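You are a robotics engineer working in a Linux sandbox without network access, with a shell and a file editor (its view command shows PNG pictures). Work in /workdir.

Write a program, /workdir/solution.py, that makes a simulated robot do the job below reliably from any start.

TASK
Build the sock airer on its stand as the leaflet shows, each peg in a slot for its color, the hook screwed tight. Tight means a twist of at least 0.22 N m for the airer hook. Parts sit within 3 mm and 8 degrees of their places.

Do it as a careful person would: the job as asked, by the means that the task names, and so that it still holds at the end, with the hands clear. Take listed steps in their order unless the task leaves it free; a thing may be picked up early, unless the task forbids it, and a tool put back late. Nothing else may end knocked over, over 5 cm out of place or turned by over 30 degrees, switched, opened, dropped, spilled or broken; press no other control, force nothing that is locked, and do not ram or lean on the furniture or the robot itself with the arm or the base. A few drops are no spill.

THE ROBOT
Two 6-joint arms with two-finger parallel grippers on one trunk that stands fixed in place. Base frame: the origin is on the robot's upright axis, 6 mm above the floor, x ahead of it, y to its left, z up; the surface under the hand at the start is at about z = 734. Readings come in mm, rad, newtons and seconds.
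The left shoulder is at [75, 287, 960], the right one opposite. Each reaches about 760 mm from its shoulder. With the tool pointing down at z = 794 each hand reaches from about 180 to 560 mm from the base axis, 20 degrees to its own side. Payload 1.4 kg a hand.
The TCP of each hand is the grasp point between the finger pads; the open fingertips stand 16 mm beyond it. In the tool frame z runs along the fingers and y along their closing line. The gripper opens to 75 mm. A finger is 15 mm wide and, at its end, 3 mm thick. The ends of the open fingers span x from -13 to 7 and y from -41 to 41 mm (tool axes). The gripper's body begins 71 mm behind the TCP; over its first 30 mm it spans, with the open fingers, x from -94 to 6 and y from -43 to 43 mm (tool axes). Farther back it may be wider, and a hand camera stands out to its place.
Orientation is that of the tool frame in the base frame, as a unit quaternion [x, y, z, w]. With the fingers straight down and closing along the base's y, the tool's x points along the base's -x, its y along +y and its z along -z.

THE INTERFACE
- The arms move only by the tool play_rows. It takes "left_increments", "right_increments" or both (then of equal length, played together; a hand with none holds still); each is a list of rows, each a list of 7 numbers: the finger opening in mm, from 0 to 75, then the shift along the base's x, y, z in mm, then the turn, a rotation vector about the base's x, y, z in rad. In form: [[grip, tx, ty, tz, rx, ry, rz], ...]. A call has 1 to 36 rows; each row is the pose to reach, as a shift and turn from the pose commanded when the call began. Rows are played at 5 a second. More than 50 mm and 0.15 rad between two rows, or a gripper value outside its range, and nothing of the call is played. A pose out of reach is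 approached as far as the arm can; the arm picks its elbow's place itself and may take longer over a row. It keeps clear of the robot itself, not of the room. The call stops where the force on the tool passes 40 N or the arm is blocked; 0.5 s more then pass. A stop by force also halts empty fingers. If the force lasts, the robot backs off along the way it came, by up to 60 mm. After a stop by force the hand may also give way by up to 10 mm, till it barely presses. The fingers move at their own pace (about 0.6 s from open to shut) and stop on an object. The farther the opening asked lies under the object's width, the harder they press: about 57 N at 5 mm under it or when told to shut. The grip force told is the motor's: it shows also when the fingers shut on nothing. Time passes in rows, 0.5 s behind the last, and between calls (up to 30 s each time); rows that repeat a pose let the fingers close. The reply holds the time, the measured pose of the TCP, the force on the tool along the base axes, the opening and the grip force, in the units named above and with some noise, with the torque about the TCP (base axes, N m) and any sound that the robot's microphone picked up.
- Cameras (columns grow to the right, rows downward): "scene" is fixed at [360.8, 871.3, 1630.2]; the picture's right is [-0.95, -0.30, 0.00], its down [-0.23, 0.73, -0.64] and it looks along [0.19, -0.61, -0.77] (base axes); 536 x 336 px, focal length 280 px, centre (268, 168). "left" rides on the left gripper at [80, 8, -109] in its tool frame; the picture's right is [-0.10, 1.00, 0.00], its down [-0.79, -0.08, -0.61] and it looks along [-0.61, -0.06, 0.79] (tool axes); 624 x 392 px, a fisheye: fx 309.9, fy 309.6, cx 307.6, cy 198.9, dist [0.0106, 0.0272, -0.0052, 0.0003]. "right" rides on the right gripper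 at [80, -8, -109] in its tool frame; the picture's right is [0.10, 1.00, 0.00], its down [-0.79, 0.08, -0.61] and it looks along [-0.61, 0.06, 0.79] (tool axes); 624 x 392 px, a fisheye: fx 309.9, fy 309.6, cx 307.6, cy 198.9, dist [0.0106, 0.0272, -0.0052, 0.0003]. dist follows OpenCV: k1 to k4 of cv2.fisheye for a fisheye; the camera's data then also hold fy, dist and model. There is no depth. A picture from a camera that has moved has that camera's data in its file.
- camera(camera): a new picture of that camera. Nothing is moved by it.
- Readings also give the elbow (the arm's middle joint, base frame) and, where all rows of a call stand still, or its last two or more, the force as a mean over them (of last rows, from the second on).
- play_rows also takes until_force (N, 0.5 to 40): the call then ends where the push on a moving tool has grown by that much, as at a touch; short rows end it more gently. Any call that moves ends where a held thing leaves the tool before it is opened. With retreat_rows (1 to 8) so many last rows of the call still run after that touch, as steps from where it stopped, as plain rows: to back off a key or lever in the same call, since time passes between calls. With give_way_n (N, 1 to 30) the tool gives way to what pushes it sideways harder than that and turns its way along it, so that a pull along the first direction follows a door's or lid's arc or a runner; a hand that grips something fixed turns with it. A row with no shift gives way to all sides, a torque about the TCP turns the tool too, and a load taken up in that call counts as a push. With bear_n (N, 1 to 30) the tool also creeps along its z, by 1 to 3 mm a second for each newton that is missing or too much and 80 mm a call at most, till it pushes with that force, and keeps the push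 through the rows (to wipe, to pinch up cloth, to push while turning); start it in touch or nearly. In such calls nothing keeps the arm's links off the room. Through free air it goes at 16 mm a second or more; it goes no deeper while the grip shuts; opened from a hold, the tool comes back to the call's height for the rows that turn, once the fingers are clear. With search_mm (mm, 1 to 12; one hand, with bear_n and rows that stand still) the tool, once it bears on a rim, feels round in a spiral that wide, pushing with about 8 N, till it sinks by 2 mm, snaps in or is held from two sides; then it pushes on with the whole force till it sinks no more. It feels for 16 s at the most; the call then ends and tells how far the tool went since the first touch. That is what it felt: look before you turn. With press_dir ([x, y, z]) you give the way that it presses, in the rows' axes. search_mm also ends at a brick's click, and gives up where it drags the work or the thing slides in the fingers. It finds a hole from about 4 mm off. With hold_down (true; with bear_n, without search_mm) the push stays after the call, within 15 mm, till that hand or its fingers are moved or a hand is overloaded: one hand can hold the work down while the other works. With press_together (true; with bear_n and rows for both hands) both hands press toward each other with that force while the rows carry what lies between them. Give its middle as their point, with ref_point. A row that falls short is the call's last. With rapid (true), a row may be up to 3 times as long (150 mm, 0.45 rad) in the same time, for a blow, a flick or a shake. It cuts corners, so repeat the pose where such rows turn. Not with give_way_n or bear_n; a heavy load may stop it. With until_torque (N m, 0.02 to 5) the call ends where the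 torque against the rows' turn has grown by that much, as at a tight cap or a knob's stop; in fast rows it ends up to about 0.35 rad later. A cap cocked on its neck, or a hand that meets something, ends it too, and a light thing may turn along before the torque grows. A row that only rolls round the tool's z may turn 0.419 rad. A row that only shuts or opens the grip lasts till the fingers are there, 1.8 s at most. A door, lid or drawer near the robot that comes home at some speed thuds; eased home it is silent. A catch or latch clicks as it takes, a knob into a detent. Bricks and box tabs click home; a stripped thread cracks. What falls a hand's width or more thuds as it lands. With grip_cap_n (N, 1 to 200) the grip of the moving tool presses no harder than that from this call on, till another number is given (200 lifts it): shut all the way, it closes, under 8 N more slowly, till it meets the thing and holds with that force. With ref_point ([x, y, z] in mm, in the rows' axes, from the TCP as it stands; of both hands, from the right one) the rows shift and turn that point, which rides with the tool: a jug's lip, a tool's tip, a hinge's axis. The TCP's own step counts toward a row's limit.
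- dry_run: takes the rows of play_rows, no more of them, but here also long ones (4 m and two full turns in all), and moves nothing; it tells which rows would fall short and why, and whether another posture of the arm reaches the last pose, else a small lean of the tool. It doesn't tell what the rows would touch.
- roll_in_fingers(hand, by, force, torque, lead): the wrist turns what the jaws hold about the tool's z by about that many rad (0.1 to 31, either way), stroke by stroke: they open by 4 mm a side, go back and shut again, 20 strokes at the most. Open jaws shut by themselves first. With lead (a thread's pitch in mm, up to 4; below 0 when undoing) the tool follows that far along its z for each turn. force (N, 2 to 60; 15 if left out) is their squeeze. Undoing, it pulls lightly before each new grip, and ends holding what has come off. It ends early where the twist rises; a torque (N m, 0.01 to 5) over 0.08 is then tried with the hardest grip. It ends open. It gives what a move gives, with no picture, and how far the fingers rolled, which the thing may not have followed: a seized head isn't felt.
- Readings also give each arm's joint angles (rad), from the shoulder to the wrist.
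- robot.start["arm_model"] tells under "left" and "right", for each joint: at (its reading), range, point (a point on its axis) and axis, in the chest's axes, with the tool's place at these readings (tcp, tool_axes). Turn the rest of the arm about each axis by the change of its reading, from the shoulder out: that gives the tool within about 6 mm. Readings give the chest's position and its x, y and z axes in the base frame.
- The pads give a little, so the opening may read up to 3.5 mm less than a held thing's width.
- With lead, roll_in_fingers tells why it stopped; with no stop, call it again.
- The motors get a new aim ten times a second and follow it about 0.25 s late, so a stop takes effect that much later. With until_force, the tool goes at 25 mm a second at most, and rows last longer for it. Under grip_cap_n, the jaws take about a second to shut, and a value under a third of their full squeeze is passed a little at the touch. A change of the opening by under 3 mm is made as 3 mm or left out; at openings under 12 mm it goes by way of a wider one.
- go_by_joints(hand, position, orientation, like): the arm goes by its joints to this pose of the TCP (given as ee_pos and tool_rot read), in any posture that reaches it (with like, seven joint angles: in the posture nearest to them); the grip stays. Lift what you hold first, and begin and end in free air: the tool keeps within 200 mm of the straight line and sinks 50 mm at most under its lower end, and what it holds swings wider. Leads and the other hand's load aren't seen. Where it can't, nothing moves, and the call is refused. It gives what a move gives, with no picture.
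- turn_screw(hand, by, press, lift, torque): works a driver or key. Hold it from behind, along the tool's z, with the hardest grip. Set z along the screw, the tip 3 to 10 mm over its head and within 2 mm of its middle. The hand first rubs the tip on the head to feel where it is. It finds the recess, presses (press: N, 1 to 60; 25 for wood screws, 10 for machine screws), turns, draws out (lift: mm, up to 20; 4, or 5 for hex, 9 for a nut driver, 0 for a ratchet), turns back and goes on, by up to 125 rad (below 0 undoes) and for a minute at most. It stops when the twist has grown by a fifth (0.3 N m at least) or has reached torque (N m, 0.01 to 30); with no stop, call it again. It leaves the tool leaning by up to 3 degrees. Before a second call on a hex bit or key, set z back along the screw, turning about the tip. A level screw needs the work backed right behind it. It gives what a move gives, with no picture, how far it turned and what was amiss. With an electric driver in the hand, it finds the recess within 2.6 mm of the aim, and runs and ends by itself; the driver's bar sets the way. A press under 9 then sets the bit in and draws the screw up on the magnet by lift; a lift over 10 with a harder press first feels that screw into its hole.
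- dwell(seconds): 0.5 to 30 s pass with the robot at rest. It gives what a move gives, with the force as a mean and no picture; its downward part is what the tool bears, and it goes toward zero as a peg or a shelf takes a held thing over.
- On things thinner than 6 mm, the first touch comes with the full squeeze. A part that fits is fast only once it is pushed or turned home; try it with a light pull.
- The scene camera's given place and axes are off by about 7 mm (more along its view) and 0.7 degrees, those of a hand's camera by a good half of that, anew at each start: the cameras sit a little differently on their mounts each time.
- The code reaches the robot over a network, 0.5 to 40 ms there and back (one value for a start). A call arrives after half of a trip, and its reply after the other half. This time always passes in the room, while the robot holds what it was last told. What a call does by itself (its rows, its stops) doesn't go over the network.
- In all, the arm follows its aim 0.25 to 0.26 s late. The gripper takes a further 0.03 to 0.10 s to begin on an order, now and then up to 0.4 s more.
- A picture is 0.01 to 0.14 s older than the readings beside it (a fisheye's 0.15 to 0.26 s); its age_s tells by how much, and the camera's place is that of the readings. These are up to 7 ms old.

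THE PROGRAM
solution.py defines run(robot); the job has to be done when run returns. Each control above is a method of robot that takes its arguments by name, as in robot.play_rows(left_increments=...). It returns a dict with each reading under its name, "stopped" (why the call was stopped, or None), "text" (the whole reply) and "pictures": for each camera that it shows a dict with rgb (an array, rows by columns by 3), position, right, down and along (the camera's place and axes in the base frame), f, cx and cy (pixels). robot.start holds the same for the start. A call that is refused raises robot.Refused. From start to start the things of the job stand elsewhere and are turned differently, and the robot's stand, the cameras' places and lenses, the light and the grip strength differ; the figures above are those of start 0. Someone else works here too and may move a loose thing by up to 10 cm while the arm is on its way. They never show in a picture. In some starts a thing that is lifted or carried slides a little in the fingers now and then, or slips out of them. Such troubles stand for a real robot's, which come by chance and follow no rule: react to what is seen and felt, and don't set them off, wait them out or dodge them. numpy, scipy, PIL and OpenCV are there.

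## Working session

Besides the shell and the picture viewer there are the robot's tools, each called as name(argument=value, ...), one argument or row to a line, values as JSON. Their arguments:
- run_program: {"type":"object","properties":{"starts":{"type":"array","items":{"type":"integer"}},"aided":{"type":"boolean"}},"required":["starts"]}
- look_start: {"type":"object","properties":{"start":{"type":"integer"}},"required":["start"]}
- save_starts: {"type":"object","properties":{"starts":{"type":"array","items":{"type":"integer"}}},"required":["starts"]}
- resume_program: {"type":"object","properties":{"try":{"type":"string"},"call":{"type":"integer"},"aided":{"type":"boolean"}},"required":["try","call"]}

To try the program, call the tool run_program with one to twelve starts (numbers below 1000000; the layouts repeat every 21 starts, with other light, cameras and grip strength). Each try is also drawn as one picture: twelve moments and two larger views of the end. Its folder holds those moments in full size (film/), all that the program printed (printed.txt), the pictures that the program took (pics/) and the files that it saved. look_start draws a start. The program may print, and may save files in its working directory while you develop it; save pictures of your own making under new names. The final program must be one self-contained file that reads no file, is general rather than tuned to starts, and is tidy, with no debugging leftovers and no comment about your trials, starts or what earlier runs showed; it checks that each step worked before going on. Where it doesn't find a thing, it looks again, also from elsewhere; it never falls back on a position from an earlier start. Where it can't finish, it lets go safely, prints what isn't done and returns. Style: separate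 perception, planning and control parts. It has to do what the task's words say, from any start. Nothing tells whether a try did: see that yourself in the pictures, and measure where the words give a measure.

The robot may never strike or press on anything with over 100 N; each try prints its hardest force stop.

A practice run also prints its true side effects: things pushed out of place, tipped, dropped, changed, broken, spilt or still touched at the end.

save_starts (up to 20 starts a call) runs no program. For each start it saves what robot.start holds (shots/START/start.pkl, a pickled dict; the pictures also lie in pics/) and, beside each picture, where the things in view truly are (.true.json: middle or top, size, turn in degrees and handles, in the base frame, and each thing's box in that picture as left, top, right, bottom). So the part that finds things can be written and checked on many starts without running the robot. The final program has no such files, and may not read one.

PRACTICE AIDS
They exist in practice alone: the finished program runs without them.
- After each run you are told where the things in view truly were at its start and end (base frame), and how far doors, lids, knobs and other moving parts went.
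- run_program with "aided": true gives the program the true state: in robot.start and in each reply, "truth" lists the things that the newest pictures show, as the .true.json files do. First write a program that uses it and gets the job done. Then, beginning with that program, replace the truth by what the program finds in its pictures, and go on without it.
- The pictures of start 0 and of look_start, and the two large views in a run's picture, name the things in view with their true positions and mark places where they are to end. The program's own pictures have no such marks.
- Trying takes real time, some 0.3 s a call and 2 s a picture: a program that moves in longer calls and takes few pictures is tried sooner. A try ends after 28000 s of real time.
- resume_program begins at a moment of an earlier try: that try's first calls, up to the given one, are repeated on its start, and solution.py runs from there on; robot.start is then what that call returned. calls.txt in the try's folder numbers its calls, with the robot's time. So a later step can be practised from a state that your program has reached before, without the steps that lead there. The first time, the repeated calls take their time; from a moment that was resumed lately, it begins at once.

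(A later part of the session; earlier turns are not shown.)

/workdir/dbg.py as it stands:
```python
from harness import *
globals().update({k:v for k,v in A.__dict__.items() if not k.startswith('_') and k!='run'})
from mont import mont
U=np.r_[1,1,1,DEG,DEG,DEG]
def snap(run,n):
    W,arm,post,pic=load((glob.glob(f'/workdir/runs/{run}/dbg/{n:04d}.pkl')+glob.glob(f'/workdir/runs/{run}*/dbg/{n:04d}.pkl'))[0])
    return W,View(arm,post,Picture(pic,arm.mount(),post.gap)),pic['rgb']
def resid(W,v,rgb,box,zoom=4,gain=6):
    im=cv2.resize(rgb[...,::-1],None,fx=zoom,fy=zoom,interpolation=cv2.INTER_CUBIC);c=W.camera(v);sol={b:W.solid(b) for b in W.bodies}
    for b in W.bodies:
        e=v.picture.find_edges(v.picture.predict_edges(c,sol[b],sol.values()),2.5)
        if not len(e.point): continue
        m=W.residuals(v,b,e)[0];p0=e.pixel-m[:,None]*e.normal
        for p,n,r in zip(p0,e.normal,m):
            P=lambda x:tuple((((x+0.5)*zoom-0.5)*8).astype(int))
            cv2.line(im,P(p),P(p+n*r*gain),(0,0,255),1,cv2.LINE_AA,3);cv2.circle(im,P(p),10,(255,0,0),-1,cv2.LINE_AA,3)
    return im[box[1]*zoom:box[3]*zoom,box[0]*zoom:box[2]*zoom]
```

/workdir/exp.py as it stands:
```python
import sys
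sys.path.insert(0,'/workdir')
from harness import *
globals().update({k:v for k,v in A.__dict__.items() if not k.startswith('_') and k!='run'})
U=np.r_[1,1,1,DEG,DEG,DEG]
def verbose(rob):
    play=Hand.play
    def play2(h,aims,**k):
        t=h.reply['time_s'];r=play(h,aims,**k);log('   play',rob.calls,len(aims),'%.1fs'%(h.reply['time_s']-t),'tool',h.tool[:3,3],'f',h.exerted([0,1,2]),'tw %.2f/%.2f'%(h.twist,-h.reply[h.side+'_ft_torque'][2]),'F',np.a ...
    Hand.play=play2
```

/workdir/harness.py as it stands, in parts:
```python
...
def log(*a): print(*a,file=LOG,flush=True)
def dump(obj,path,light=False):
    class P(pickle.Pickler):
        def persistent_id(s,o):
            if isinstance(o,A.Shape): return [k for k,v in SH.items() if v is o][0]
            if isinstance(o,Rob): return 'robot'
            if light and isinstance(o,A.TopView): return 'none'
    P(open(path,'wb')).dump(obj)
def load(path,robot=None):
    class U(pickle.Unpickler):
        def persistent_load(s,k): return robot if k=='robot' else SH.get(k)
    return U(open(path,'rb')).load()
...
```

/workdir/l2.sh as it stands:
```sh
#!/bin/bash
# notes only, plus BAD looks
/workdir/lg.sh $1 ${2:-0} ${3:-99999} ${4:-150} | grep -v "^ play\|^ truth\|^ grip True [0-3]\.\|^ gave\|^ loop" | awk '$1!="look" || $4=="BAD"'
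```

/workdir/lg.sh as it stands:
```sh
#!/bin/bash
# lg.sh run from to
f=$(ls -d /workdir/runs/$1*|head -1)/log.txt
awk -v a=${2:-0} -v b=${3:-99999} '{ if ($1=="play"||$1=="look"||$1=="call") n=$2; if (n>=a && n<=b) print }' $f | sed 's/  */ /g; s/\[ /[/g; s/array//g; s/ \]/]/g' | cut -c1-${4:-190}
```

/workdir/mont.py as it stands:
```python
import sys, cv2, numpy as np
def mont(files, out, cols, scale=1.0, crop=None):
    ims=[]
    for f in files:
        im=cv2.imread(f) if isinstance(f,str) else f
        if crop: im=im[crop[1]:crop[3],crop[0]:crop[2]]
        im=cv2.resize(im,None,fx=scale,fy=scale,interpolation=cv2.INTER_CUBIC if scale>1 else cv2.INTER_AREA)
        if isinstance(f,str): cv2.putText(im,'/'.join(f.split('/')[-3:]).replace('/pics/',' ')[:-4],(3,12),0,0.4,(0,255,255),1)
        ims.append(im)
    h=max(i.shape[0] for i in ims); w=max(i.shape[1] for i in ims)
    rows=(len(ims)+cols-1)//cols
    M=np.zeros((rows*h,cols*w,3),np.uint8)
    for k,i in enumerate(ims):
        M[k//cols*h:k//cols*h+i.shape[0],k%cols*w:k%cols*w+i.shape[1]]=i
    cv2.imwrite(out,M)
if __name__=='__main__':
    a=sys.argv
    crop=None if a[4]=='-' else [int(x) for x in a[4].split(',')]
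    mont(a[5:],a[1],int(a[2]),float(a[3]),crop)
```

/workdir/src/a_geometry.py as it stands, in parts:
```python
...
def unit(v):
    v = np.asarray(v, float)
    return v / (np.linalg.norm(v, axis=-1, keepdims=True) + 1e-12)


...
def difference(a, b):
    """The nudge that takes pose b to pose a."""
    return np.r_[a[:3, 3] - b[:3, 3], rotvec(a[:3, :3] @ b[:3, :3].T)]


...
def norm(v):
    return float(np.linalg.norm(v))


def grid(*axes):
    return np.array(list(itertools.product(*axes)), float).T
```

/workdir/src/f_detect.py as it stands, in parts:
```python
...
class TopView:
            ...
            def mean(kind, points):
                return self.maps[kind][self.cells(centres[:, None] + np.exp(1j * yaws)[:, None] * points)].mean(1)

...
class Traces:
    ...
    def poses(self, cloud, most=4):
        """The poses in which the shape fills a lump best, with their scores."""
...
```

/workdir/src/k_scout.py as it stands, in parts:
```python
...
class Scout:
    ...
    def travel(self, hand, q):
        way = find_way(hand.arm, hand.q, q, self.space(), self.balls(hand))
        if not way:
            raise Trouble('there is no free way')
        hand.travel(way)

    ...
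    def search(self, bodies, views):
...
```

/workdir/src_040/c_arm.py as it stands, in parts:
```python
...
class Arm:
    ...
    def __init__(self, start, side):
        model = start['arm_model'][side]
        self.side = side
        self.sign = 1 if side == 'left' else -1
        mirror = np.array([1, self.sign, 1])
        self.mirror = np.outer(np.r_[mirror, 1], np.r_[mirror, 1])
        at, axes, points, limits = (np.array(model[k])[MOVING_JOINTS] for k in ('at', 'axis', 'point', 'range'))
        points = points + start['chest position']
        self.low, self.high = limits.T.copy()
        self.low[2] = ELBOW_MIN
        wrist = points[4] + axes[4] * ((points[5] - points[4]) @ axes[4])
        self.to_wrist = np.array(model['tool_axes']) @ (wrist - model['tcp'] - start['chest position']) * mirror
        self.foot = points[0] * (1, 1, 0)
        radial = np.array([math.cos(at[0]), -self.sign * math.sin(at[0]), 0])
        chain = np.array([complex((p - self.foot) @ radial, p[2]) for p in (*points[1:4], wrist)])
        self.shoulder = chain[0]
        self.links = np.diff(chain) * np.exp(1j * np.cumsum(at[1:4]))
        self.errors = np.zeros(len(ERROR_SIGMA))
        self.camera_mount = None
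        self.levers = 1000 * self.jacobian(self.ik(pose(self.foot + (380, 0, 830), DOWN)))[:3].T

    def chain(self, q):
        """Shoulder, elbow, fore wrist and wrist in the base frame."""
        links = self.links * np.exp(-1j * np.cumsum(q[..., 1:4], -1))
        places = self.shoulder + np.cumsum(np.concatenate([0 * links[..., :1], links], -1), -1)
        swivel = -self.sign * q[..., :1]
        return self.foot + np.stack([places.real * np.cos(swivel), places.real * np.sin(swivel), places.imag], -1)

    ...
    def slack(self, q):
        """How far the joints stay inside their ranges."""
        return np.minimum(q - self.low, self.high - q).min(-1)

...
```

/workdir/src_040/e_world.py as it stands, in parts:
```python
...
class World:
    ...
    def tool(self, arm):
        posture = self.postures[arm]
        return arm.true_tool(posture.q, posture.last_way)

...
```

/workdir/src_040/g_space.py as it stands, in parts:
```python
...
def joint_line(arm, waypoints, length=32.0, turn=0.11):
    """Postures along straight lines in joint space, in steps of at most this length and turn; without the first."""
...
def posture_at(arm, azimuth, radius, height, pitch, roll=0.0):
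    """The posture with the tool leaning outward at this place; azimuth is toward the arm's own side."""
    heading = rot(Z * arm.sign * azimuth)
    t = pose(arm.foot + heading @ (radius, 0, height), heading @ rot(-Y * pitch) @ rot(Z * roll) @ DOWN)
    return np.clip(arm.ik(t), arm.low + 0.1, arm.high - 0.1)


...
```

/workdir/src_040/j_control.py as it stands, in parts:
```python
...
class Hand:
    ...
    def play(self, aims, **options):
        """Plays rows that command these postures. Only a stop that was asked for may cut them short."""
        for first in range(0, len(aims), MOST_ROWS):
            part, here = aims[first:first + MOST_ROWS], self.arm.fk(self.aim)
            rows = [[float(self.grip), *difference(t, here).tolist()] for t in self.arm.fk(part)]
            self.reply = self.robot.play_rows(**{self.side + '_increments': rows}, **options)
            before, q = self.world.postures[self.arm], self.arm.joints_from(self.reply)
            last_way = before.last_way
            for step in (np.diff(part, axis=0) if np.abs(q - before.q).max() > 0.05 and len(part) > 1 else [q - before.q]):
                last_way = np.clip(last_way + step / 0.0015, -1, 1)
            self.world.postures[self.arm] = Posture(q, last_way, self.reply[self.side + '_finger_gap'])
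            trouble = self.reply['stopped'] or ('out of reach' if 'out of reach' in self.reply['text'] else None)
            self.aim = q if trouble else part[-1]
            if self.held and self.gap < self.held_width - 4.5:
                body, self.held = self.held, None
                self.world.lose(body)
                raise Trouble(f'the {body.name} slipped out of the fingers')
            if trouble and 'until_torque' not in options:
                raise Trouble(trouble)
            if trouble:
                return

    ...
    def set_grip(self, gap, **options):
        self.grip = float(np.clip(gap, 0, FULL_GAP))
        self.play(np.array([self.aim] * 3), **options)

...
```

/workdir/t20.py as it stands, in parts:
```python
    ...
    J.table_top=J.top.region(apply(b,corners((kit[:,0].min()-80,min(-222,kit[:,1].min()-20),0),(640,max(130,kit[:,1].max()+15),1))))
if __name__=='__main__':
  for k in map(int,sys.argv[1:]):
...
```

```bash
cd /workdir && ./lg.sh 041_start0 1290 1335 130 | grep -v "^ truth" | sed 's/ tw [^ ]*//; s/ tool / /' | cut -c1-120; ./lg.sh 041_start0 1395 1416 130 | grep -v "^ truth" | sed 's/ tw [^ ]*//; s/ tool / /' | cut -c1-120
```

```text
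 look 1290 l 0.86 peg:42/0.79/29/0.76 d1.5
 play 1291 1 1.3s [471.4 217.3 893.] f [-4.7 -0.8 12.8] F [-3.7 0.5 -1.2] gap 27.6 
 play 1292 3 1.3s [471.8 217.6 892.5] f [-4.7 -0.7 12.7] F [-0.6 0.5 0.9] gap 15.2 
 play 1293 9 2.4s [464.2 219.7 953.5] f [-5.6 -0.3 15.2] F [0.6 -0.9 -1.] gap 15.2 
 look 1294 l 0.86 
 grip True 3.2 px [-0.2 -0.3 -1. 1.6 0.6 -0.7]
 play 1295 5 2.1s [448.3 131.1 916.9] f [-4.7 1.3 13.2] F [-0.5 -0.3 1.7] gap 15.2 
 look 1296 l 0.88 cross:69/0.96/30/0.93 d1.9
 grip True 0.3 px [0.2 0.1 0. 0.1 -0.2 0.1]
 play 1297 3 2.0s [448.2 130.9 908.7] f [-4.8 1.1 11.8] F [-2. 1. 0.9] gap 15.2 
 look 1298 l 0.75 rack:82/0.29/52/0.37 d5.1 stand:71/0.44/53/0.58 d4.5 cross:63/0.95/30/1.00 d0.9
 grip True 0.4 px [0.2 0.1 -0.2 -0.1 0.2 0.1]
 play 1299 1 3.8s [453.1 128.8 914.5] f [-3.3 0.1 9.4] F [-3.6 1.7 4.6] gap 15.2 
 play 1300 1 0.7s [452.8 128.1 913.5] f [-1.9 -0.6 7.3] F [-2.1 1.3 7.4] gap 15.2 
 play 1301 1 0.8s [452.3 128.1 912.8] f [-1.4 -1. 6.2] F [0.5 0.5 8.] gap 15.2 
 play 1302 6 1.7s [448. 129.5 910.5] f [0.1 -0.7 -3.2] F [-3.5 1.2 16.6] gap 15.2 
entry -4.9 [-10.3 5.2]
 play 1303 2 0.9s [445. 131.9 910.5] f [-2.8 0.8 2.1] F [-1.6 -0.3 10.5] gap 15.2 
 play 1304 8 2.1s [448.8 130.1 910.9] f [-2.1 0.3 2.4] F [-2.5 1. 9.9] gap 15.2 
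 play 1305 5 1.6s [448. 130.7 909.3] f [-0.8 -0.3 -1.2] F [-6.7 2.7 14.8] gap 15.2 
entry -6.0 [-10.2 6.4]
 play 1306 2 0.9s [445.8 132.8 910.7] f [-2.6 0.8 3.] F [0. -0.6 10.8] gap 15.2 
 play 1307 4 1.3s [451.7 129.5 917.9] f [-6.2 1.3 13.5] F [-4.5 2. -0.7] gap 15.2 
 play 1308 3 1.1s [458.5 175.3 925.9] f [-5.7 1.2 13.6] F [3.6 -0.9 0.1] gap 15.2 
 look 1309 l 0.88 cross:82/0.94/28/1.00 d2.1
 grip True 1.1 px [0.4 0.1 -0.3 -0.5 -0.3 0.3]
 play 1310 7 2.6s [440.9 79.1 926.2] f [-4.8 2.6 13.] F [1. -1.2 1.] gap 15.2 
 look 1311 l 0.89 cross:85/0.87/29/0.97 d4.6
 grip True 0.3 px [0.3 0.1 -0.4 0.2 -0.1 0.1]
 play 1312 5 2.3s [451.1 128.2 918.7] f [-4.5 1.5 12.8] F [-3.7 2.5 -1.] gap 15.2 
 look 1313 l 0.88 cross:60/0.92/27/0.96 d1.2
 grip True 0.2 px [-0.5 -0. 0.7 -0.1 0.5 -0.]
 play 1314 3 1.6s [450.3 129.4 911.1] f [-4. 1.2 10.8] F [-0.8 1.3 2.8] gap 15.2 
 look 1315 l 0.74 rack:83/0.25/53/0.34 d4.4 stand:71/0.42/53/0.57 d5.4 cross:62/0.94/29/1.00 d2.7
 grip True 0.4 px [-0.6 0. 0.5 -0.1 0.8 -0.]
 play 1316 1 3.2s [455.9 128.8 914.2] f [-2.5 0.7 8.5] F [0.5 -0.4 5.9] gap 15.2 
 play 1317 5 1.5s [449.3 130. 910.2] f [-0.7 0.2 -0.5] F [-3.7 1.3 13.6] gap 15.2 
entry -6.0 [-10.9 5.3]
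 play 1318 2 1.0s [446.2 131.6 910.9] f [-3. 1. 2.5] F [-0.3 -0.1 10.9] gap 15.2 
 play 1319 8 2.1s [450.3 129.5 911.1] f [-2.2 0.6 2.9] F [-3.4 0.8 9.2] gap 15.2 
 play 1320 4 1.3s [450.1 129.9 909.7] f [-0.5 -0.2 -1.5] F [-4.2 1.7 13.8] gap 15.2 
entry -6.5 [-10.1 5.3]
 play 1321 2 0.9s [447. 131.4 911.1] f [-3.4 1.3 4.1] F [-0.4 0.2 9.7] gap 15.2 
 play 1322 4 1.3s [452.8 128.3 919.4] f [-5.9 1.6 13.2] F [-1.3 1.5 0.2] gap 15.2 
 play 1323 3 1.1s [460. 175. 925.] f [-6. 1.4 14.6] F [3. -0.7 0.9] gap 15.2 
 look 1324 l 0.87 cross:81/0.93/28/1.00 d1.9
 grip True 0.6 px [0.5 0.2 -0.8 -0.2 -0.2 0.1]
 play 1325 7 2.7s [444.2 79.6 928.7] f [-4.8 2.6 12.7] F [4. -2.4 0.1] gap 15.2 
 look 1326 l 0.90 cross:86/0.88/29/1.00 d2.4
 grip True 0.8 px [0.7 0.2 -1. -0.3 -0.4 0.2]
 play 1327 5 2.2s [450.4 127.9 917.7] f [-4.9 1.8 13.8] F [1. 0.3 0.3] gap 15.2 
 look 1328 l 0.87 cross:61/0.90/28/0.93 d2.3
 grip True 0.8 px [-0.2 0.1 0.3 -0.5 0.4 0.2]
 play 1329 3 1.8s [449.7 130.6 910.4] f [-4. 1.3 11.1] F [-3.3 1.1 3.3] gap 15.2 
 look 1330 l 0.73 rack:83/0.22/53/0.32 d5.5 stand:71/0.42/53/0.57 d4.9 cross:63/0.94/30/0.93 d2.0
 grip True 0.8 px [-0.3 0.1 0.2 -0.5 0.4 0.1]
 play 1331 1 4.0s [455.1 129.3 915.] f [-2.4 0.6 8.6] F [1.8 -1.4 5.9] gap 15.2 
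 play 1332 1 0.7s [454.6 128.5 914.1] f [-1.2 0.1 7.] F [-1.6 0.8 6.7] gap 15.2 
 play 1333 1 0.8s [454. 128.5 913.6] f [-0.6 -0.2 6.3] F [-2.4 1.1 8.4] gap 15.2 
 play 1334 6 1.7s [449.5 129.7 911.2] f [-0. -0.1 -2.8] F [-3.5 1.1 16.6] gap 15.2 
entry -4.7 [-11.1 5.1]
 play 1335 2 0.9s [446.1 131.5 910.9] f [-3.5 1.2 3.1] F [0.1 -0.4 12.1] gap 15.2 
 play 1395 3 1.6s [446. 128.3 907.3] f [-8.5 2.5 8.9] F [-1.3 1.6 1.3] gap 15.2 
 look 1396 l 0.74 rack:57/0.49/40/0.35 d6.6 cross:56/0.89/21/0.95 d1.3
 grip True 3.8 px [0.6 0.1 -1.3 -0.2 2.8 0.]
 play 1397 5 4.1s [460.1 125.6 907.5] f [-4.4 1.1 -1.2] F [-4.6 1.6 12.1] gap 15.2 
entry -7.7 [4.9 0.5]
 play 1398 1 0.7s [462.1 126.6 906.1] f [-6.5 1.4 0.3] F [-2.5 0. 9.] gap 15.2 
 play 1399 8 2.1s [464.3 123.8 906.6] f [-9.3 2. 1.6] F [-0.2 0.5 4.3] gap 15.2 
 play 1400 3 1.1s [466.3 122.7 906.5] f [-7. 1.2 -0.7] F [-2.2 1.6 7.9] gap 15.2 
entry -8.8 [11.1 -2.3]
 play 1401 5 1.5s [468.9 122. 905.6] f [-8.8 1.5 0.2] F [1. -0.4 6.] gap 15.2 
 play 1402 5 1.6s [470.8 121.7 904.9] f [-9.6 1.7 -0.2] F [-1.2 0.8 6.4] gap 15.2 
 play 1403 7 1.9s [471.7 121.3 904.7] f [-10.7 1.9 0.6] F [0.5 1.5 4.4] gap 15.2 
 play 1404 7 1.9s [471.5 121.2 903.9] f [-11.2 2.1 1.2] F [-0.5 0.3 4.7] gap 15.2 
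 play 1405 7 1.9s [471.5 121.1 903.8] f [-10.4 2. 0.5] F [0.8 0.1 4.9] gap 15.2 
 play 1406 7 1.9s [471.3 120.8 902.8] f [-10.8 2.1 1.1] F [0.5 0. 4.4] gap 15.2 
 play 1407 7 2.1s [471.5 121.4 902.4] f [-10.4 2. 0.3] F [0.6 1. 5.3] gap 15.2 
 play 1408 7 1.9s [472.3 120.8 902.5] f [-12.3 2.5 2.] F [-0.4 0.6 3.5] gap 15.2 
 play 1409 7 1.9s [472.5 120.7 901.8] f [-11.3 2.4 1.3] F [1.8 -0.3 4.2] gap 15.2 
 play 1410 7 1.9s [472.6 120.5 902.] f [-12. 2.6 1.9] F [0.4 1.7 4.7] gap 15.2 
 play 1411 7 1.9s [472.2 121. 901.5] f [-11.1 2.4 1.4] F [0.1 -0.8 4.2] gap 15.2 
 play 1412 7 2.0s [458.1 124.8 886.8] f [-8.3 1.8 3.1] F [-1.2 0.4 1.6] gap 15.2 
 play 1413 3 1.1s [443.9 129.4 861.] f [-6. 1.5 3.6] F [-5.3 1.7 7.7] gap 15.2 
 play 1414 6 1.7s [443.9 128.1 854.1] f [6.8 -2.2 -11.8] F [-14.7 4.9 19.8] gap 15.2 
 call 1415 play_rows stopped in row 10 (left hand): the force on the passed its limit at 41 N (the readings are from aft
PRINT 1415 Trying again: stopped in row 10 (left hand): the force on the passed its limit at 41 N (the readings are from
 play 1416 4 1.3s [447.6 127. 881.1] f [-8.3 2.3 10.] F [-2.1 -0.5 -1.7] gap 15.2 
route peg 1.3 [('left', '41', 'w15', ([-8.6, -0.1, 19.3]), ([699.8, 190.3, 835.3]), 0.0)]
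```

```bash
cd /workdir && grep -h "out of reach," runs/041_start*/log.txt | cut -c1-330; cat > t53.py <<'EOF'
from dbg import *
import sys
for a in sys.argv[1:]:
    run,n=a.split(':');W,v,rgb=snap(run,int(n));q=v.posture.q;arm=v.arm
    print(a,arm.side,'q',np.degrees(q),'wrist r %.0f'%norm((arm.chain(q)[3]-arm.foot)[:2]),'tool',W.tool(arm)[:3,3],np.round(W.tool(arm)[:3,2],2).tolist())
EOF
python3 t53.py 041_start0:1204 041_start0:1226 041_start0:1234 041_start0:1298 041_start0:1122;  ./l2.sh 041_start2 424 742; ./l2.sh 041_start25 60 240
```

```text
  call 1246 play_rows None left hand out of reach, approached as far as the arm can: row 1 (row 1: the arm can't take that pose from this posture; short by 0.0 mm and 0.052 rad)
  call 588 play_rows None left hand out of reach, approached as far as the arm can: row 2 (row 2: the arm would meet the robot's body; short by 8.0 mm and 0.035 rad)
  call 78 play_rows None right hand out of reach, approached as far as the arm can: row 29 (row 29: the arm would meet the robot's body; short by 5.0 mm and 0.087 rad)
  call 86 play_rows None left hand out of reach, approached as far as the arm can: row 1 (row 1: the arm would meet the robot's body; short by 9.0 mm and 0.105 rad)
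  call 89 play_rows None left hand out of reach, approached as far as the arm can: row 1 (row 1: the arm would meet the robot's body; short by 9.0 mm and 0.087 rad)
  call 98 play_rows None right hand out of reach, approached as far as the arm can: row 8 (row 8: the arm would meet the robot's body; short by 16.0 mm and 0.122 rad)
  call 224 play_rows None right hand out of reach, approached as far as the arm can: row 35 (row 35: the arm would meet the robot's body; short by 9.0 mm and 0.14 rad)
  call 225 play_rows None right hand out of reach, approached as far as the arm can: row 1 (row 1: the arm would meet the robot's body; short by 17.0 mm and 0.087 rad)
  call 226 play_rows None right hand out of reach, approached as far as the arm can: row 2 (row 2: the arm would meet the robot's body; short by 27.0 mm and 0.087 rad)
041_start0:1204 left q [ 10.9   9.  114.8  16.4  92.2   2.3] wrist r 346 tool [465.8 225.7 921.7] [0.63, -0.08, -0.77]
041_start0:1226 left q [ 10.7  11.7 133.1 -12.9  91.5   2. ] wrist r 319 tool [459.6 225.9 860.1] [0.73, -0.11, -0.68]
041_start0:1234 left q [ 10.2  11.9 106.8  24.8  91.1   2.2] wrist r 362 tool [465.6 224.9 927.7] [0.61, -0.09, -0.78]
041_start0:1298 left q [23.9 30.3 81.8 51.7 95.4 15.1] wrist r 423 tool [448.1 130.8 908.6] [0.28, -0.02, -0.96]
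041_start0:1122 left q [ 46.   63.3  50.3  19.7  51.2 -33.7] wrist r 558 tool [ 438.7 -215.1  852.5] [-0.06, -0.83, -0.56]
seat [0.1 0.1 -0.1 0.1 0.1 0.1]
PRINT 424 Done: the hook screwed tight
route peg 1.2 [('left', '20', 'w15', ([-4.9, 0. , 20.1]), ([490.5, 157.9, 837.4]), 0.0)]
 grip True 4.6 px [-1.4 -0.1 -0.9 2.1 -1.7 -0.8]
entry -13.0 [-0.8 0.3]
left -2.8 at 11.3 N
seat [0. 0.4 -0.1 -0.4 -0. -0.1]
route peg 1.2 [('left', '24', 'w15', ([-6. , 0. , 20.1]), ([487.6, 254. , 838.3]), 0.0)]
 grip True 4.2 px [1. -0. -0.2 2.4 -3.4 -0.9]
entry -14.8 [-1.3 -0.8]
left -5.5 at 11.6 N
seat [0.1 -0.3 0.2 0.4 0.2 0.1]
route peg 1.3 [('left', '28', 'w15', ([-7.1, 0. , 20.]), ([493.7, 62.1, 837.]), 0.0)]
entry -13.6 [-0. -1.4]
left -7.5 at 21.9 N
seat [-0.1 -0.3 0.6 0.6 -0.9 -0.4]
route peg 1.4 [('left', '40', 'w15', ([-10.5, 0. , 19.2]), ([376.1, 156.2, 838.]), 0.0)]
 grip True 4.7 px [-0.5 -0.2 0.9 1.9 -2.1 -1.6]
entry -16.3 [0.7 -1.1]
left -3.6 at 9.3 N
seat [1.3 -0.1 1. 1.1 -7.9 -1.4]
route peg 1.5 [('left', '44', 'w15', ([-11.7, 0. , 18.8]), ([372.4, 252.3, 836.8]), 0.0)]
entry -17.3 [-0. -0.5]
 call 588 play_rows None left hand out of reach, approached as far as the arm can: row 2 (row 2: the arm would meet the robot's body; short by 8.0 mm 
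PRINT 588 Trying again: out of reach
route peg 1.6 [('left', '44', 'w14', ([-11.3, -0.6, 15.7]), ([371.9, 251.9, 837.1]), 0.0)]
 grip True 4.6 px [-2.1 0.2 2.1 -0.3 -2.2 0.2]
 look 593 l BAD 0.74 stand:57/0.37/33/0.58 d2.0 cross:79/0.63/35/0.26 d2.3
entry -10.1 [7. 3.8]
left 30.1 at -7.4 N
 look 623 l BAD 0.70 cross:67/0.28/27/0.33 d1.7
seat [1.7 2.2 11.2 -4.3 -3.9 -0.4]
 look 625 l BAD 0.84 
 call 627 play_rows stopped in row 5 (left hand): the force on the tool passed its limit at 45 N (the readings are from after the stop); the commanded
PRINT 627 Trying again: stopped in row 5 (left hand): the force on the tool passed its limit at 45 N (the readings are from after the stop); the comma
 look 630 l BAD 0.77 stand:33/0.58/21/0.33 d4.1 peg:14/0.00/10/0.00 d3.4
PRINT 630 Trying again: the peg is not where it was
trace 24 [387.7 246. 858.2] 11 [('0.15', ([384.1, 248.5, 851.2]), ([0.6, -0.8, 0.1])), ('0.15', ([384.3, 248.4, 851.2]), ([0.7, -0.7, 0.1])), ('0.14',
trace 33 [703.5 293.9 783.7] 20 [('-0.06', ([704.3, 264.9, 778.]), ([0.3, -0.9, -0.3])), ('-0.07', ([704.4, 265. , 778.1]), ([0.3, -0.9, -0.3])), ('-0
trace 29 [703.8 265.8 777.4] 27 [('-0.00', ([690.7, 304.1, 792.3]), ([-0.6, -0.7, 0.3])), ('-0.00', ([690.7, 304. , 792.1]), ([-0.6, -0.7, 0.3])), ('-
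trace 10 [391. 245. 856.1] 10 [('0.04', ([391.1, 250.1, 845.4]), ([-0.2, -0.7, 0.7])), ('0.04', ([390.3, 249. , 845.1]), ([0.6, 0.4, 0.7])), ('0.04', 
trace 106 [695.7 284.2 788.1] 47 [('0.06', ([701., 271., 778.]), ([-0.2, 0.9, -0.3])), ('0.06', ([700.9, 271. , 777.9]), ([-0.3, 0.9, -0.3])), ('0.06'
trace 36 [383.9 252.2 851.3] 17 [('0.10', ([390.1, 249.7, 848.8]), ([0.5, 0.5, 0.7])), ('0.09', ([391.8, 248.4, 848.6]), ([-0.3, -0.7, 0.7])), ('0.09'
PRINT 740 Not done, as the peg is not to be found: the yellow pegs, the blue pegs, the red pegs
checkpoint end call 742 cpu 141
route peg inf []
route peg inf []
 call 78 play_rows None right hand out of reach, approached as far as the arm can: row 29 (row 29: the arm would meet the robot's body; short by 5.0 m
PRINT 78 Trying again: out of reach
 call 86 play_rows None left hand out of reach, approached as far as the arm can: row 1 (row 1: the arm would meet the robot's body; short by 9.0 mm a
PRINT 86 Trying again: out of reach
 call 89 play_rows None left hand out of reach, approached as far as the arm can: row 1 (row 1: the arm would meet the robot's body; short by 9.0 mm a
PRINT 89 Trying again: out of reach
 call 98 play_rows None right hand out of reach, approached as far as the arm can: row 8 (row 8: the arm would meet the robot's body; short by 16.0 mm
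PRINT 98 Trying again: out of reach
trace 96 [419. -249.1 822.2] 69 [('0.35', ([420.1, -246.8, 813.2]), ([0.5, -0.1, 0.9])), ('0.35', ([423.5, -250.6, 814.4]), ([-0.2, -0.6, 0.8])), ('0.
route peg inf []
route peg inf []
PRINT 161 Trying again: the peg did not stay where it was put
trace 9 [414.2 -250. 814.3] 69 [('0.37', ([420.9, -246. , 814.8]), ([0.7, -0.1, 0.7])), ('0.36', ([420.4, -246.3, 815.3]), ([0.8, -0.1, 0.6])), ('0.34
trace 102 [418.8 -248.7 821.6] 73 [('0.36', ([420.7, -246.7, 814.]), ([0.6, -0.3, 0.7])), ('0.36', ([421.1, -246.4, 814.1]), ([0.6, -0.4, 0.7])), ('0.
route peg inf []
route peg inf []
 call 224 play_rows None right hand out of reach, approached as far as the arm can: row 35 (row 35: the arm would meet the robot's body; short by 9.0 
PRINT 224 Trying again: out of reach
 call 225 play_rows None right hand out of reach, approached as far as the arm can: row 1 (row 1: the arm would meet the robot's body; short by 17.0 m
PRINT 225 Trying again: out of reach
PRINT 225 STUCK out of reach
route peg 1.3 [('right', '12', 'w17', ([-2.6, 0. , 19.9]), ([420.2, -248.9, 810.]), 0.0)]
 call 226 play_rows None right hand out of reach, approached as far as the arm can: row 2 (row 2: the arm would meet the robot's body; short by 27.0 m
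PRINT 226 Trying again: out of reach
route peg 1.3 [('right', '12', 'w17', ([2.6, 0. , 19.9]), ([420.2, -248.9, 810.]), 0.0)]
PRINT 240 Trying again: dropped peg over rack [290.5 -95.4 925.]
```

```bash
cd /workdir && ls runs/041_start0 | head; sed -n '1244,1247p' runs/041_start0/calls.txt | cut -c1-600; python3 - <<'EOF'
import re,numpy as np
for run in ('041_start0','041_start2'):
  side='?';rows=[]
  for l in open(f'/workdir/runs/{run}/log.txt'):
    m=re.match(r'\s+look (\d+) (\w)',l)
    if m and last: rows.append((int(m[1]),m[2],*last));last=None
    m=re.match(r'\s+play (\d+) .* f \[(.*?)\] tw.* F \[(.*?)\]',l)
    if m: last=np.array(m[2].split(),float)+np.array(m[3].split(),float);last=tuple(last)
    elif not rows and 'last' not in dir(): last=None
  for s in 'lr':
    r=[x for x in rows if x[1]==s]
    print(run,s,' '.join('%d:%.1f,%.1f'%(r[i][0],np.mean([x[2] for x in r[i:i+6]]),np.mean([x[4] for x in r[i:i+6]])) for i in range(0,len(r),6)))
EOF
```

```text
calls.txt
ck_end.pkl
dbg
film
film.png
log.txt
pics
printed.txt
solution.py
1244 2090.7 s play_rows
1245 2093.0 s play_rows
1246 2094.3 s play_rows
1247 2095.6 s play_rows
041_start0 l 48:2.1,0.0 128:0.3,0.5 161:0.8,0.1 199:-0.2,1.0 252:1.0,0.8 283:0.5,0.3 309:-1.0,0.7 391:-0.1,-0.0 415:-1.0,1.4 454:-3.3,0.6 498:-1.1,0.6 546:-2.8,0.6 602:0.8,0.5 650:0.3,0.1 677:-2.0,-1.1 731:1.1,0.3 760:-2.5,-0.2 959:0.5,1.4 1033:-0.9,0.3 1072:0.5,0.8 1124:-0.6,1.1 1202:-1.6,2.1 1232:-3.6,5.7 1270:-3.2,7.8 1290:-4.8,13.8 1313:-4.7,13.7 1341:-6.9,13.2 1388:-7.3,6.7 1431:-3.6,8.9 1473:0.4,9.4
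041_start0 r 56:-2.4,0.6 76:-1.7,0.6 99:-2.3,1.2 187:1.8,0.2 218:0.2,0.8 329:-2.2,0.2 346:0.3,0.6 373:-3.5,0.1 703:0.2,-0.4 795:1.3,0.5 835:-0.2,0.0 890:-1.6,-0.1 921:-1.0,0.1 990:0.1,0.2 1127:-1.0,0.6 1147:0.9,0.5 1258:-0.5,-0.0 1445:0.4,-0.1 1464:1.4,-1.2
041_start2 l 48:0.3,-0.3 101:-0.2,-0.2 121:0.9,-0.8 147:-0.5,-0.4 175:1.0,-0.4 191:0.2,-0.6 331:-0.4,-0.6 388:-1.5,-1.0 439:0.3,-0.1 468:0.4,0.0 499:-0.1,0.1 539:0.0,-0.7 573:1.0,5.4 625:-5.3,14.6 651:-8.7,5.5 687:-4.7,5.6 730:-5.8,7.9
041_start2 r 56:0.0,-0.0 77:2.0,-0.2 227:0.0,0.3 257:0.2,0.6 638:1.1,-0.8 723:2.0,-0.1
```

```bash
cd /workdir && cat > solution.py <<'EOF'
import sys,os,re
sys.path.insert(0,'/workdir')
from exp import *
def run(robot):
    k=int(os.getcwd().split('start')[-1]);side=HANDS[k%2]
    W=World(robot.start,734);h=Hand(robot,W,side);arm=h.arm;o=Hand(robot,W,HANDS[1-k%2]);rng=np.random.default_rng(k)
    o.travel([o.q,posture_at(o.arm,65*DEG,270,1030,8*DEG)])
    h.travel([h.q,posture_at(arm,0,400,1050,10*DEG)])
    out=[];t0=time.time()
    def dry(path):
        here=arm.fk(h.aim)
        try: r=robot.dry_run(**{side+'_increments':[[30.,*difference(t,here).tolist()] for t in arm.fk(path)]})
        except robot.Refused as e: return str(e)
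        return r['text']
    while time.time()-t0<600 and len(out)<2500:
        if len(out)%3==0:
            d=unit(rng.normal(size=2));d/=np.abs(d).max();q=h.aim.copy();q[5]=rng.uniform(arm.low[5],arm.high[5])*.98;q0=q.copy()
            q[3:5]=(arm.low+arm.high)[3:5]/2+d*(arm.high-arm.low)[3:5]*.495
            path=np.r_[np.linspace(h.aim,q0,6)[1:],np.linspace(q0,q,32)[1:]]
        else:
            az,z,p,l,r=rng.uniform((-70,680,-35,-55,-112),(100,1080,72,55,112));H=rot(Z*arm.sign*az*DEG)
            R=H@rot(-Y*p*DEG)@rot(X*l*DEG)@rot(Z*r*DEG)@DOWN
            q=arm.ik(poses(arm.foot+np.array([H@(x,0,z) for x in np.linspace(560,90,95)]),R));ok=arm.slack(q)>0.02
            if ok.sum()<10: continue
            q=q[ok.argmax():];q=q[:np.argmin(np.r_[arm.slack(q)>0.02,False]&np.r_[True,np.abs(np.diff(q,axis=0)).max(1)<0.2,False])]
            if len(q)<10: continue
            path=np.r_[np.linspace(h.aim,q[0],7)[1:-1],q[np.linspace(0,len(q)-1,31).astype(int)]]
        out.append((len(out)%3,path,dry(path)))
    pickle.dump((robot.start['arm_model'],robot.start['chest position'],out),open('dry.pkl','wb'));print(len(out))
    def show(n): log(n,'aim-q',np.degrees(h.aim-h.q),h.reply['text'][:260].replace('\n',' | ') if 'reach' in h.reply['text'] else '',h.reply['stopped'])
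    home=h.aim.copy()
    for kind,path,text in [x for x in out if "robot's body" in x[2] and arm.fk(x[1])[:,2,3].min()>960][:5]:
        p=joint_line(arm,[h.aim,*path[[4,15,25,35]]])
        try: h.play(p)
        except Trouble as e: show('trouble')
        log('  nearest row',np.abs(p-h.q).max(1).argmin(),np.degrees(np.abs(p-h.q).max(1).min()))
        try: h.set_grip(40);show('still')
        except Trouble as e: show('still trouble')
        try: h.travel([h.q,home]);show('home')
        except Trouble as e: show('home trouble')
        t=arm.fk(home);t1=h.reply['time_s']
        try:
            r=robot.go_by_joints(hand=side,position=t[:3,3].tolist(),orientation=Rotation.from_matrix(t[:3,:3]).as_quat().tolist());h.aim=home.copy();log('  go',r['time_s']-t1,r['text'][:150].replace('\n',' | '));h.set_grip(30);show('resync')
        except robot.Refused as e: log('refused',e)
EOF
```

```text
(no output)
```

run_program(
  starts=[0,1],
  aided=true,
)

```text
start 0: the program ran to its end; ended at 91 s after 2527 calls; force stops 0; side effects: none; picture: runs/042_start0/film.png
truly, at the start (base frame, mm): airer spine middle [574.0, 265.0, 758.0], turned -25.0 degrees; cross bar middle [584.0, 619.0, 740.0], turned -18.0 degrees; cross bar middle [648.0, 400.0, 740.0], turned 9.0 degrees; cross bar middle [593.0, 510.0, 740.0], turned 5.0 degrees; cover strip middle [648.0, 19.0, 739.0], turned -120.0 degrees; red hanging peg middle [539.0, -239.0, 777.0], turned -96.0 degrees; red hanging peg middle [446.0, -176.0, 777.0], turned -96.0 degrees; yellow hanging peg middle [402.0, -117.0, 777.0], turned -96.0 degrees; yellow hanging peg middle [391.0, -224.0, 777.0], turned -96.0 degrees; yellow hanging peg middle [435.0, -282.0, 777.0], turned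 -96.0 degrees; yellow hanging peg middle [501.0, -127.0, 777.0], turned -96.0 degrees; yellow hanging peg middle [490.0, -234.0, 777.0], turned -96.0 degrees; yellow hanging peg middle [533.0, -293.0, 777.0], turned -96.0 degrees; blue hanging peg middle [396.0, -170.0, 777.0], turned -96.0 degrees; blue hanging peg middle [385.0, -277.0, 777.0], turned -96.0 degrees; blue hanging peg middle [451.0, -122.0, 777.0], turned -96.0 degrees
truly, at the end (base frame, mm): airer spine middle [574.0, 265.0, 758.0], turned -25.0 degrees; cross bar middle [584.0, 619.0, 740.0], turned -18.0 degrees; cross bar middle [648.0, 400.0, 740.0], turned 9.0 degrees; cross bar middle [593.0, 510.0, 740.0], turned 5.0 degrees; cover strip middle [648.0, 19.0, 739.0], turned -120.0 degrees; red hanging peg middle [539.0, -239.0, 777.0], turned -96.0 degrees; red hanging peg middle [446.0, -176.0, 777.0], turned -96.0 degrees; yellow hanging peg middle [402.0, -117.0, 777.0], turned -96.0 degrees; yellow hanging peg middle [391.0, -224.0, 777.0], turned -96.0 degrees; yellow hanging peg middle [435.0, -282.0, 777.0], turned -96.0 degrees; yellow hanging peg middle [501.0, -127.0, 777.0], turned -96.0 degrees; yellow hanging peg middle [490.0, -234.0, 777.0], turned -96.0 degrees; yellow hanging peg middle [533.0, -293.0, 777.0], turned -96.0 degrees; blue hanging peg middle [396.0, -170.0, 777.0], turned -96.0 degrees; blue hanging peg middle [385.0, -277.0, 777.0], turned -96.0 degrees; blue hanging peg middle [451.0, -122.0, 777.0], turned -96.0 degrees
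2500

start 1: the program ran to its end; ended at 126 s after 2527 calls; force stops 0; side effects: none; picture: runs/042_start1/film.png
truly, at the start (base frame, mm): airer spine middle [566.0, 324.0, 755.0], turned -1.0 degrees; cross bar middle [481.0, 219.0, 737.0], turned 11.0 degrees; cross bar middle [559.0, 590.0, 737.0], turned -30.0 degrees; cross bar middle [596.0, 436.0, 737.0], turned 168.0 degrees; cover strip middle [585.0, -79.0, 736.0], turned 89.0 degrees; red hanging peg middle [451.0, -277.0, 774.0], turned -96.0 degrees; red hanging peg middle [359.0, -213.0, 774.0], turned -96.0 degrees; yellow hanging peg middle [316.0, -155.0, 774.0], turned -96.0 degrees; yellow hanging peg middle [304.0, -260.0, 774.0], turned -96.0 degrees; yellow hanging peg middle [347.0, -319.0, 774.0], turned -96.0 degrees; yellow hanging peg middle [414.0, -166.0, 774.0], turned -96.0 degrees; yellow hanging peg middle [402.0, -271.0, 774.0], turned -96.0 degrees; yellow hanging peg middle [445.0, -330.0, 774.0], turned -96.0 degrees; blue hanging peg middle [310.0, -207.0, 774.0], turned -96.0 degrees; blue hanging peg middle [298.0, -313.0, 774.0], turned -96.0 degrees; blue hanging peg middle [365.0, -160.0, 774.0], turned -96.0 degrees
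truly, at the end (base frame, mm): airer spine middle [566.0, 324.0, 755.0], turned -1.0 degrees; cross bar middle [481.0, 219.0, 737.0], turned 11.0 degrees; cross bar middle [559.0, 590.0, 737.0], turned -30.0 degrees; cross bar middle [596.0, 436.0, 737.0], turned 168.0 degrees; cover strip middle [585.0, -79.0, 736.0], turned 89.0 degrees; red hanging peg middle [451.0, -277.0, 774.0], turned -96.0 degrees; red hanging peg middle [359.0, -213.0, 774.0], turned -96.0 degrees; yellow hanging peg middle [316.0, -155.0, 774.0], turned -96.0 degrees; yellow hanging peg middle [304.0, -260.0, 774.0], turned -96.0 degrees; yellow hanging peg middle [347.0, -319.0, 774.0], turned -96.0 degrees; yellow hanging peg middle [414.0, -166.0, 774.0], turned -96.0 degrees; yellow hanging peg middle [402.0, -271.0, 774.0], turned -96.0 degrees; yellow hanging peg middle [445.0, -330.0, 774.0], turned -96.0 degrees; blue hanging peg middle [310.0, -207.0, 774.0], turned -96.0 degrees; blue hanging peg middle [298.0, -313.0, 774.0], turned -96.0 degrees; blue hanging peg middle [365.0, -160.0, 774.0], turned -96.0 degrees
2500
```

```bash
cd /workdir; cut -c1-250 runs/042_start0/log.txt | sed 's/  */ /g; s/hand out of reach, approached as far as the arm can//; s/| time_s.*//'; cat > t54.py <<'EOF'
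from dbg import *
import re,collections
D=[]
for k,side in enumerate(HANDS):
    m,c,out=pickle.load(open(f'runs/042_start{k}/dry.pkl','rb'));arm=Arm({'arm_model':m,'chest position':c},side)
    D.append((arm,out))
if __name__=='__main__':
  for arm,out in D:
    C=collections.Counter((kind>0,r) for kind,p,t in out for r in (re.findall(r'\(?(?:rows? [\d, to-]+): ([^;)]*)',t)[:1] or [re.sub(r'[\d.]+','#',t)[:60]]))
    print(C.most_common(10))
  print([t[:600] for k,p,t in out if 'body' in t][:2])
EOF
python3 t54.py
```

```text
trouble aim-q [0. 0. 0. 0. 0. 0.] time_s: 24.6 | left_ee_pos: [200.0, 204.3, 1016.2] | left_tool_rot: [0.421, 0.79, 0.049, 0.443] | left_ft_force: [0.3, 0.1, -0.2] | left_ft_torque: [-0.04, 0.0, -0.01] | left_finger_gap: 75.2 | left_finger_force: 0.0
 nearest row 23 1.2979619298659137
still aim-q [ 0.3 0.1 0.1 -0.3 0.1 -0. ] None
home aim-q [-0.2 0.3 0. -0.2 -0.4 -0.2] None
 go 0.7000000000000028 time_s: 31.1 | left_ee_pos: [520.4, 300.2, 1058.4] | left_tool_rot: [-0.002, 0.977, 0.002, 0.211] | left_ft_force: [-2.7, 0.7, -2.4] | left_ft_torque: [0.01, 
resync aim-q [-0. 0.1 -0.3 0.2 -0. 0. ] None
 nearest row 30 2.3552337150070812
still aim-q [ 1.3 -0.2 -0.2 -0.3 0.9 1. ] None
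home aim-q [-0.1 0.7 -0.7 0.6 0.3 0.4] None
 go 0.7000000000000028 time_s: 45.7 | left_ee_pos: [520.9, 298.5, 1058.9] | left_tool_rot: [0.005, 0.977, -0.002, 0.214] | left_ft_force: [-3.7, -0.6, -2.5] | left_ft_torque: [-0.03
resync aim-q [ 0. 0.3 -0.1 0.2 0.3 0.3] None
trouble aim-q [0. 0. 0. 0. 0. 0.] time_s: 53.1 | left_ee_pos: [181.2, 354.7, 961.6] | left_tool_rot: [0.375, 0.84, 0.365, 0.143] | left_ft_force: [1.4, 0.2, -0.4] | left_ft_torque: [-0.03, 0.03, -0.05] | left_finger_gap: 30.0 | left_finger_force: 0.1
 nearest row 27 2.8592342565947853
still aim-q [-0.2 0.5 -0. 0.2 -0.4 -0.2] None
home aim-q [-0.3 1. -1.5 1.2 -1. -0.7] None
 go 0.7000000000000028 time_s: 58.2 | left_ee_pos: [521.2, 299.2, 1059.1] | left_tool_rot: [-0.001, 0.977, 0.001, 0.215] | left_ft_force: [1.2, -0.3, 0.1] | left_ft_torque: [0.01, 0
resync aim-q [-0.1 0.1 -0.1 0.2 -0.3 -0.3] None
trouble aim-q [0. 0. 0. 0. 0. 0.] time_s: 66.5 | left_ee_pos: [142.3, 486.8, 967.2] | left_tool_rot: [0.639, -0.579, 0.266, -0.432] | left_ft_force: [0.2, 0.9, 0.9] | left_ft_torque: [0.0, -0.06, -0.01] | left_finger_gap: 30.0 | left_finger_force: 0.
 nearest row 30 1.71689989484935
still aim-q [ 0.2 0. -0.3 -0. 0. 0.3] None
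home aim-q [-0.4 0.5 -0.8 0.6 -0.2 -0.2] None
 go 0.6999999999999886 time_s: 73.6 | left_ee_pos: [520.6, 298.9, 1059.0] | left_tool_rot: [0.0, 0.977, 0.001, 0.213] | left_ft_force: [-2.4, -0.4, -1.9] | left_ft_torque: [-0.02, -
resync aim-q [-0.1 0. 0.3 -0.1 -0. -0.1] None
trouble aim-q [0. 0. 0. 0. 0. 0.] time_s: 82.1 | left_ee_pos: [131.2, 128.0, 987.5] | left_tool_rot: [0.324, 0.799, -0.063, 0.503] | left_ft_force: [1.3, -0.7, -0.9] | left_ft_torque: [0.0, 0.01, -0.01] | left_finger_gap: 30.0 | left_finger_force: 0.
 nearest row 32 3.0710760548564693
still aim-q [ 0.2 0.9 -0. 0.7 0. 1. ] None
home aim-q [ 0.1 0.8 -0.7 0.7 -0. 0.3] None
 go 0.6999999999999886 time_s: 89.6 | left_ee_pos: [519.7, 300.3, 1057.6] | left_tool_rot: [0.002, 0.977, 0.001, 0.212] | left_ft_force: [1.8, -0.1, 1.1] | left_ft_torque: [-0.01, 0
resync aim-q [-0. 0. 0.1 -0. -0.1 0.2] None
[((True, "the arm would meet the robot's body"), 1156), ((False, 'every row is in reach'), 715), ((True, 'every row is in reach'), 485), ((False, 'the arm is stretched'), 119), ((True, "the arm can't take that pose from this posture"), 12), ((True, 'joint 6 at its end (1 is at the shoulder'), 6), ((True, 'joint 4 at its end (1 is at the shoulder'), 6), ((True, 'the arm would meet the other arm'), 1)]
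[((True, "the arm would meet the robot's body"), 1133), ((False, 'every row is in reach'), 707), ((True, 'every row is in reach'), 522), ((False, 'the arm is stretched'), 126), ((True, "the arm can't take that pose from this posture"), 5), ((True, 'joint 6 at its end (1 is at the shoulder'), 5), ((True, 'joint 4 at its end (1 is at the shoulder'), 1), ((False, 'joint 6 at its end (1 is at the shoulder'), 1)]
["right hand would fall short: row 31, 32, 33, 34, 35, 36 (row 31: the arm would meet the robot's body; short by 8.0 mm and 0.0 rad; no clear posture reaches the last pose from here)", "right hand would fall short: row 32, 33, 34, 35, 36 (row 32: the arm would meet the robot's body; short by 9.0 mm and 0.0 rad; no clear posture reaches the last pose from here; it does with the tool turned by [-0.07, 0.209, -0.14] rad about the base axes)"]
```

```bash
cd /workdir && cat > t55.py <<'EOF'
from t54 import *
from scipy.optimize import least_squares
arm=D[0][0];B=[];OK=[];BAD=[]
for a,out in D:
    for kind,p,t in out:
        m=re.search(r"\(row (\d+): the arm would meet the robot's body; short by ([\d.]+) mm",t)
        if m and int(m[1])>6:
            i=int(m[1])-1;d=norm((a.fk(p[i])-a.fk(p[i-1]))[:3,3]);B.append(p[i]+(p[i-1]-p[i])*min(1.5,float(m[2])/d))
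        if 'every row' in t: OK+=list(p[5::5])
        if "that pose" in t:
            m=re.search(r"\(row (\d+)",t);print(np.degrees(p[int(m[1])-1]).round(),re.search('short by[^;]*',t)[0]) if len(BAD)<6 else 0;BAD.append(1)
B=np.array(B);OK=np.array(OK);np.savez('v/sc.npz',B=B,OK=OK);print(len(B),len(OK),arm.foot,arm.shoulder,arm.links,arm.to_wrist)
T=arm.fk(B);C=arm.chain(B)
import matplotlib;matplotlib.use('Agg');import matplotlib.pyplot as P
f,ax=P.subplots(2,3,figsize=(15,9))
for j,(n,pt) in enumerate((('tcp',T[:,:3,3]),('body',T[:,:3,3]+T[:,:3,:3]@(-44,0,-90)),('wrist',C[:,3]))):
    ax[0,j].scatter(pt[:,0],pt[:,1],c=pt[:,2],s=4,cmap='jet');ax[0,j].set_title(n);ax[0,j].axis('equal');ax[1,j].scatter(np.linalg.norm((pt-arm.foot)[:,:2],axis=1),pt[:,2],c=pt[:,1],s=4,cmap='jet');ax[1,j].grid();ax[0,j].grid()
P.tight_layout();P.savefig('v/m.png',dpi=80)
EOF
python3 t55.py
```

```text
[-93.  60.  37.  72. 103. 111.] short by 112.0 mm and 3.944 rad
[-89.  65.  85.  -2. 140. 101.] short by 103.0 mm and 3.368 rad
[-81.  58. 103. -30. 138. 109.] short by 97.0 mm and 3.368 rad
[-93.  45. 101.  -8. 112.  97.] short by 105.0 mm and 3.63 rad
[-104.   77.   49.   46.   67.   99.] short by 153.0 mm and 5.149 rad
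[-89.  28. 101.  -0. 124.  90.] short by 107.0 mm and 3.875 rad
2250 17003 [ 59.9 300.    0. ] (20.00096998656606+960j) [  0.+264.j -60.+245.j  -0. +74.j] [ -44.1   -0.  -166.4]Traceback (most recent call last):
  File "/workdir/t55.py", line 14, in <module>
    import matplotlib;matplotlib.use('Agg');import matplotlib.pyplot as P
    ^^^^^^^^^^^^^^^^^
ModuleNotFoundError: No module named 'matplotlib'
```

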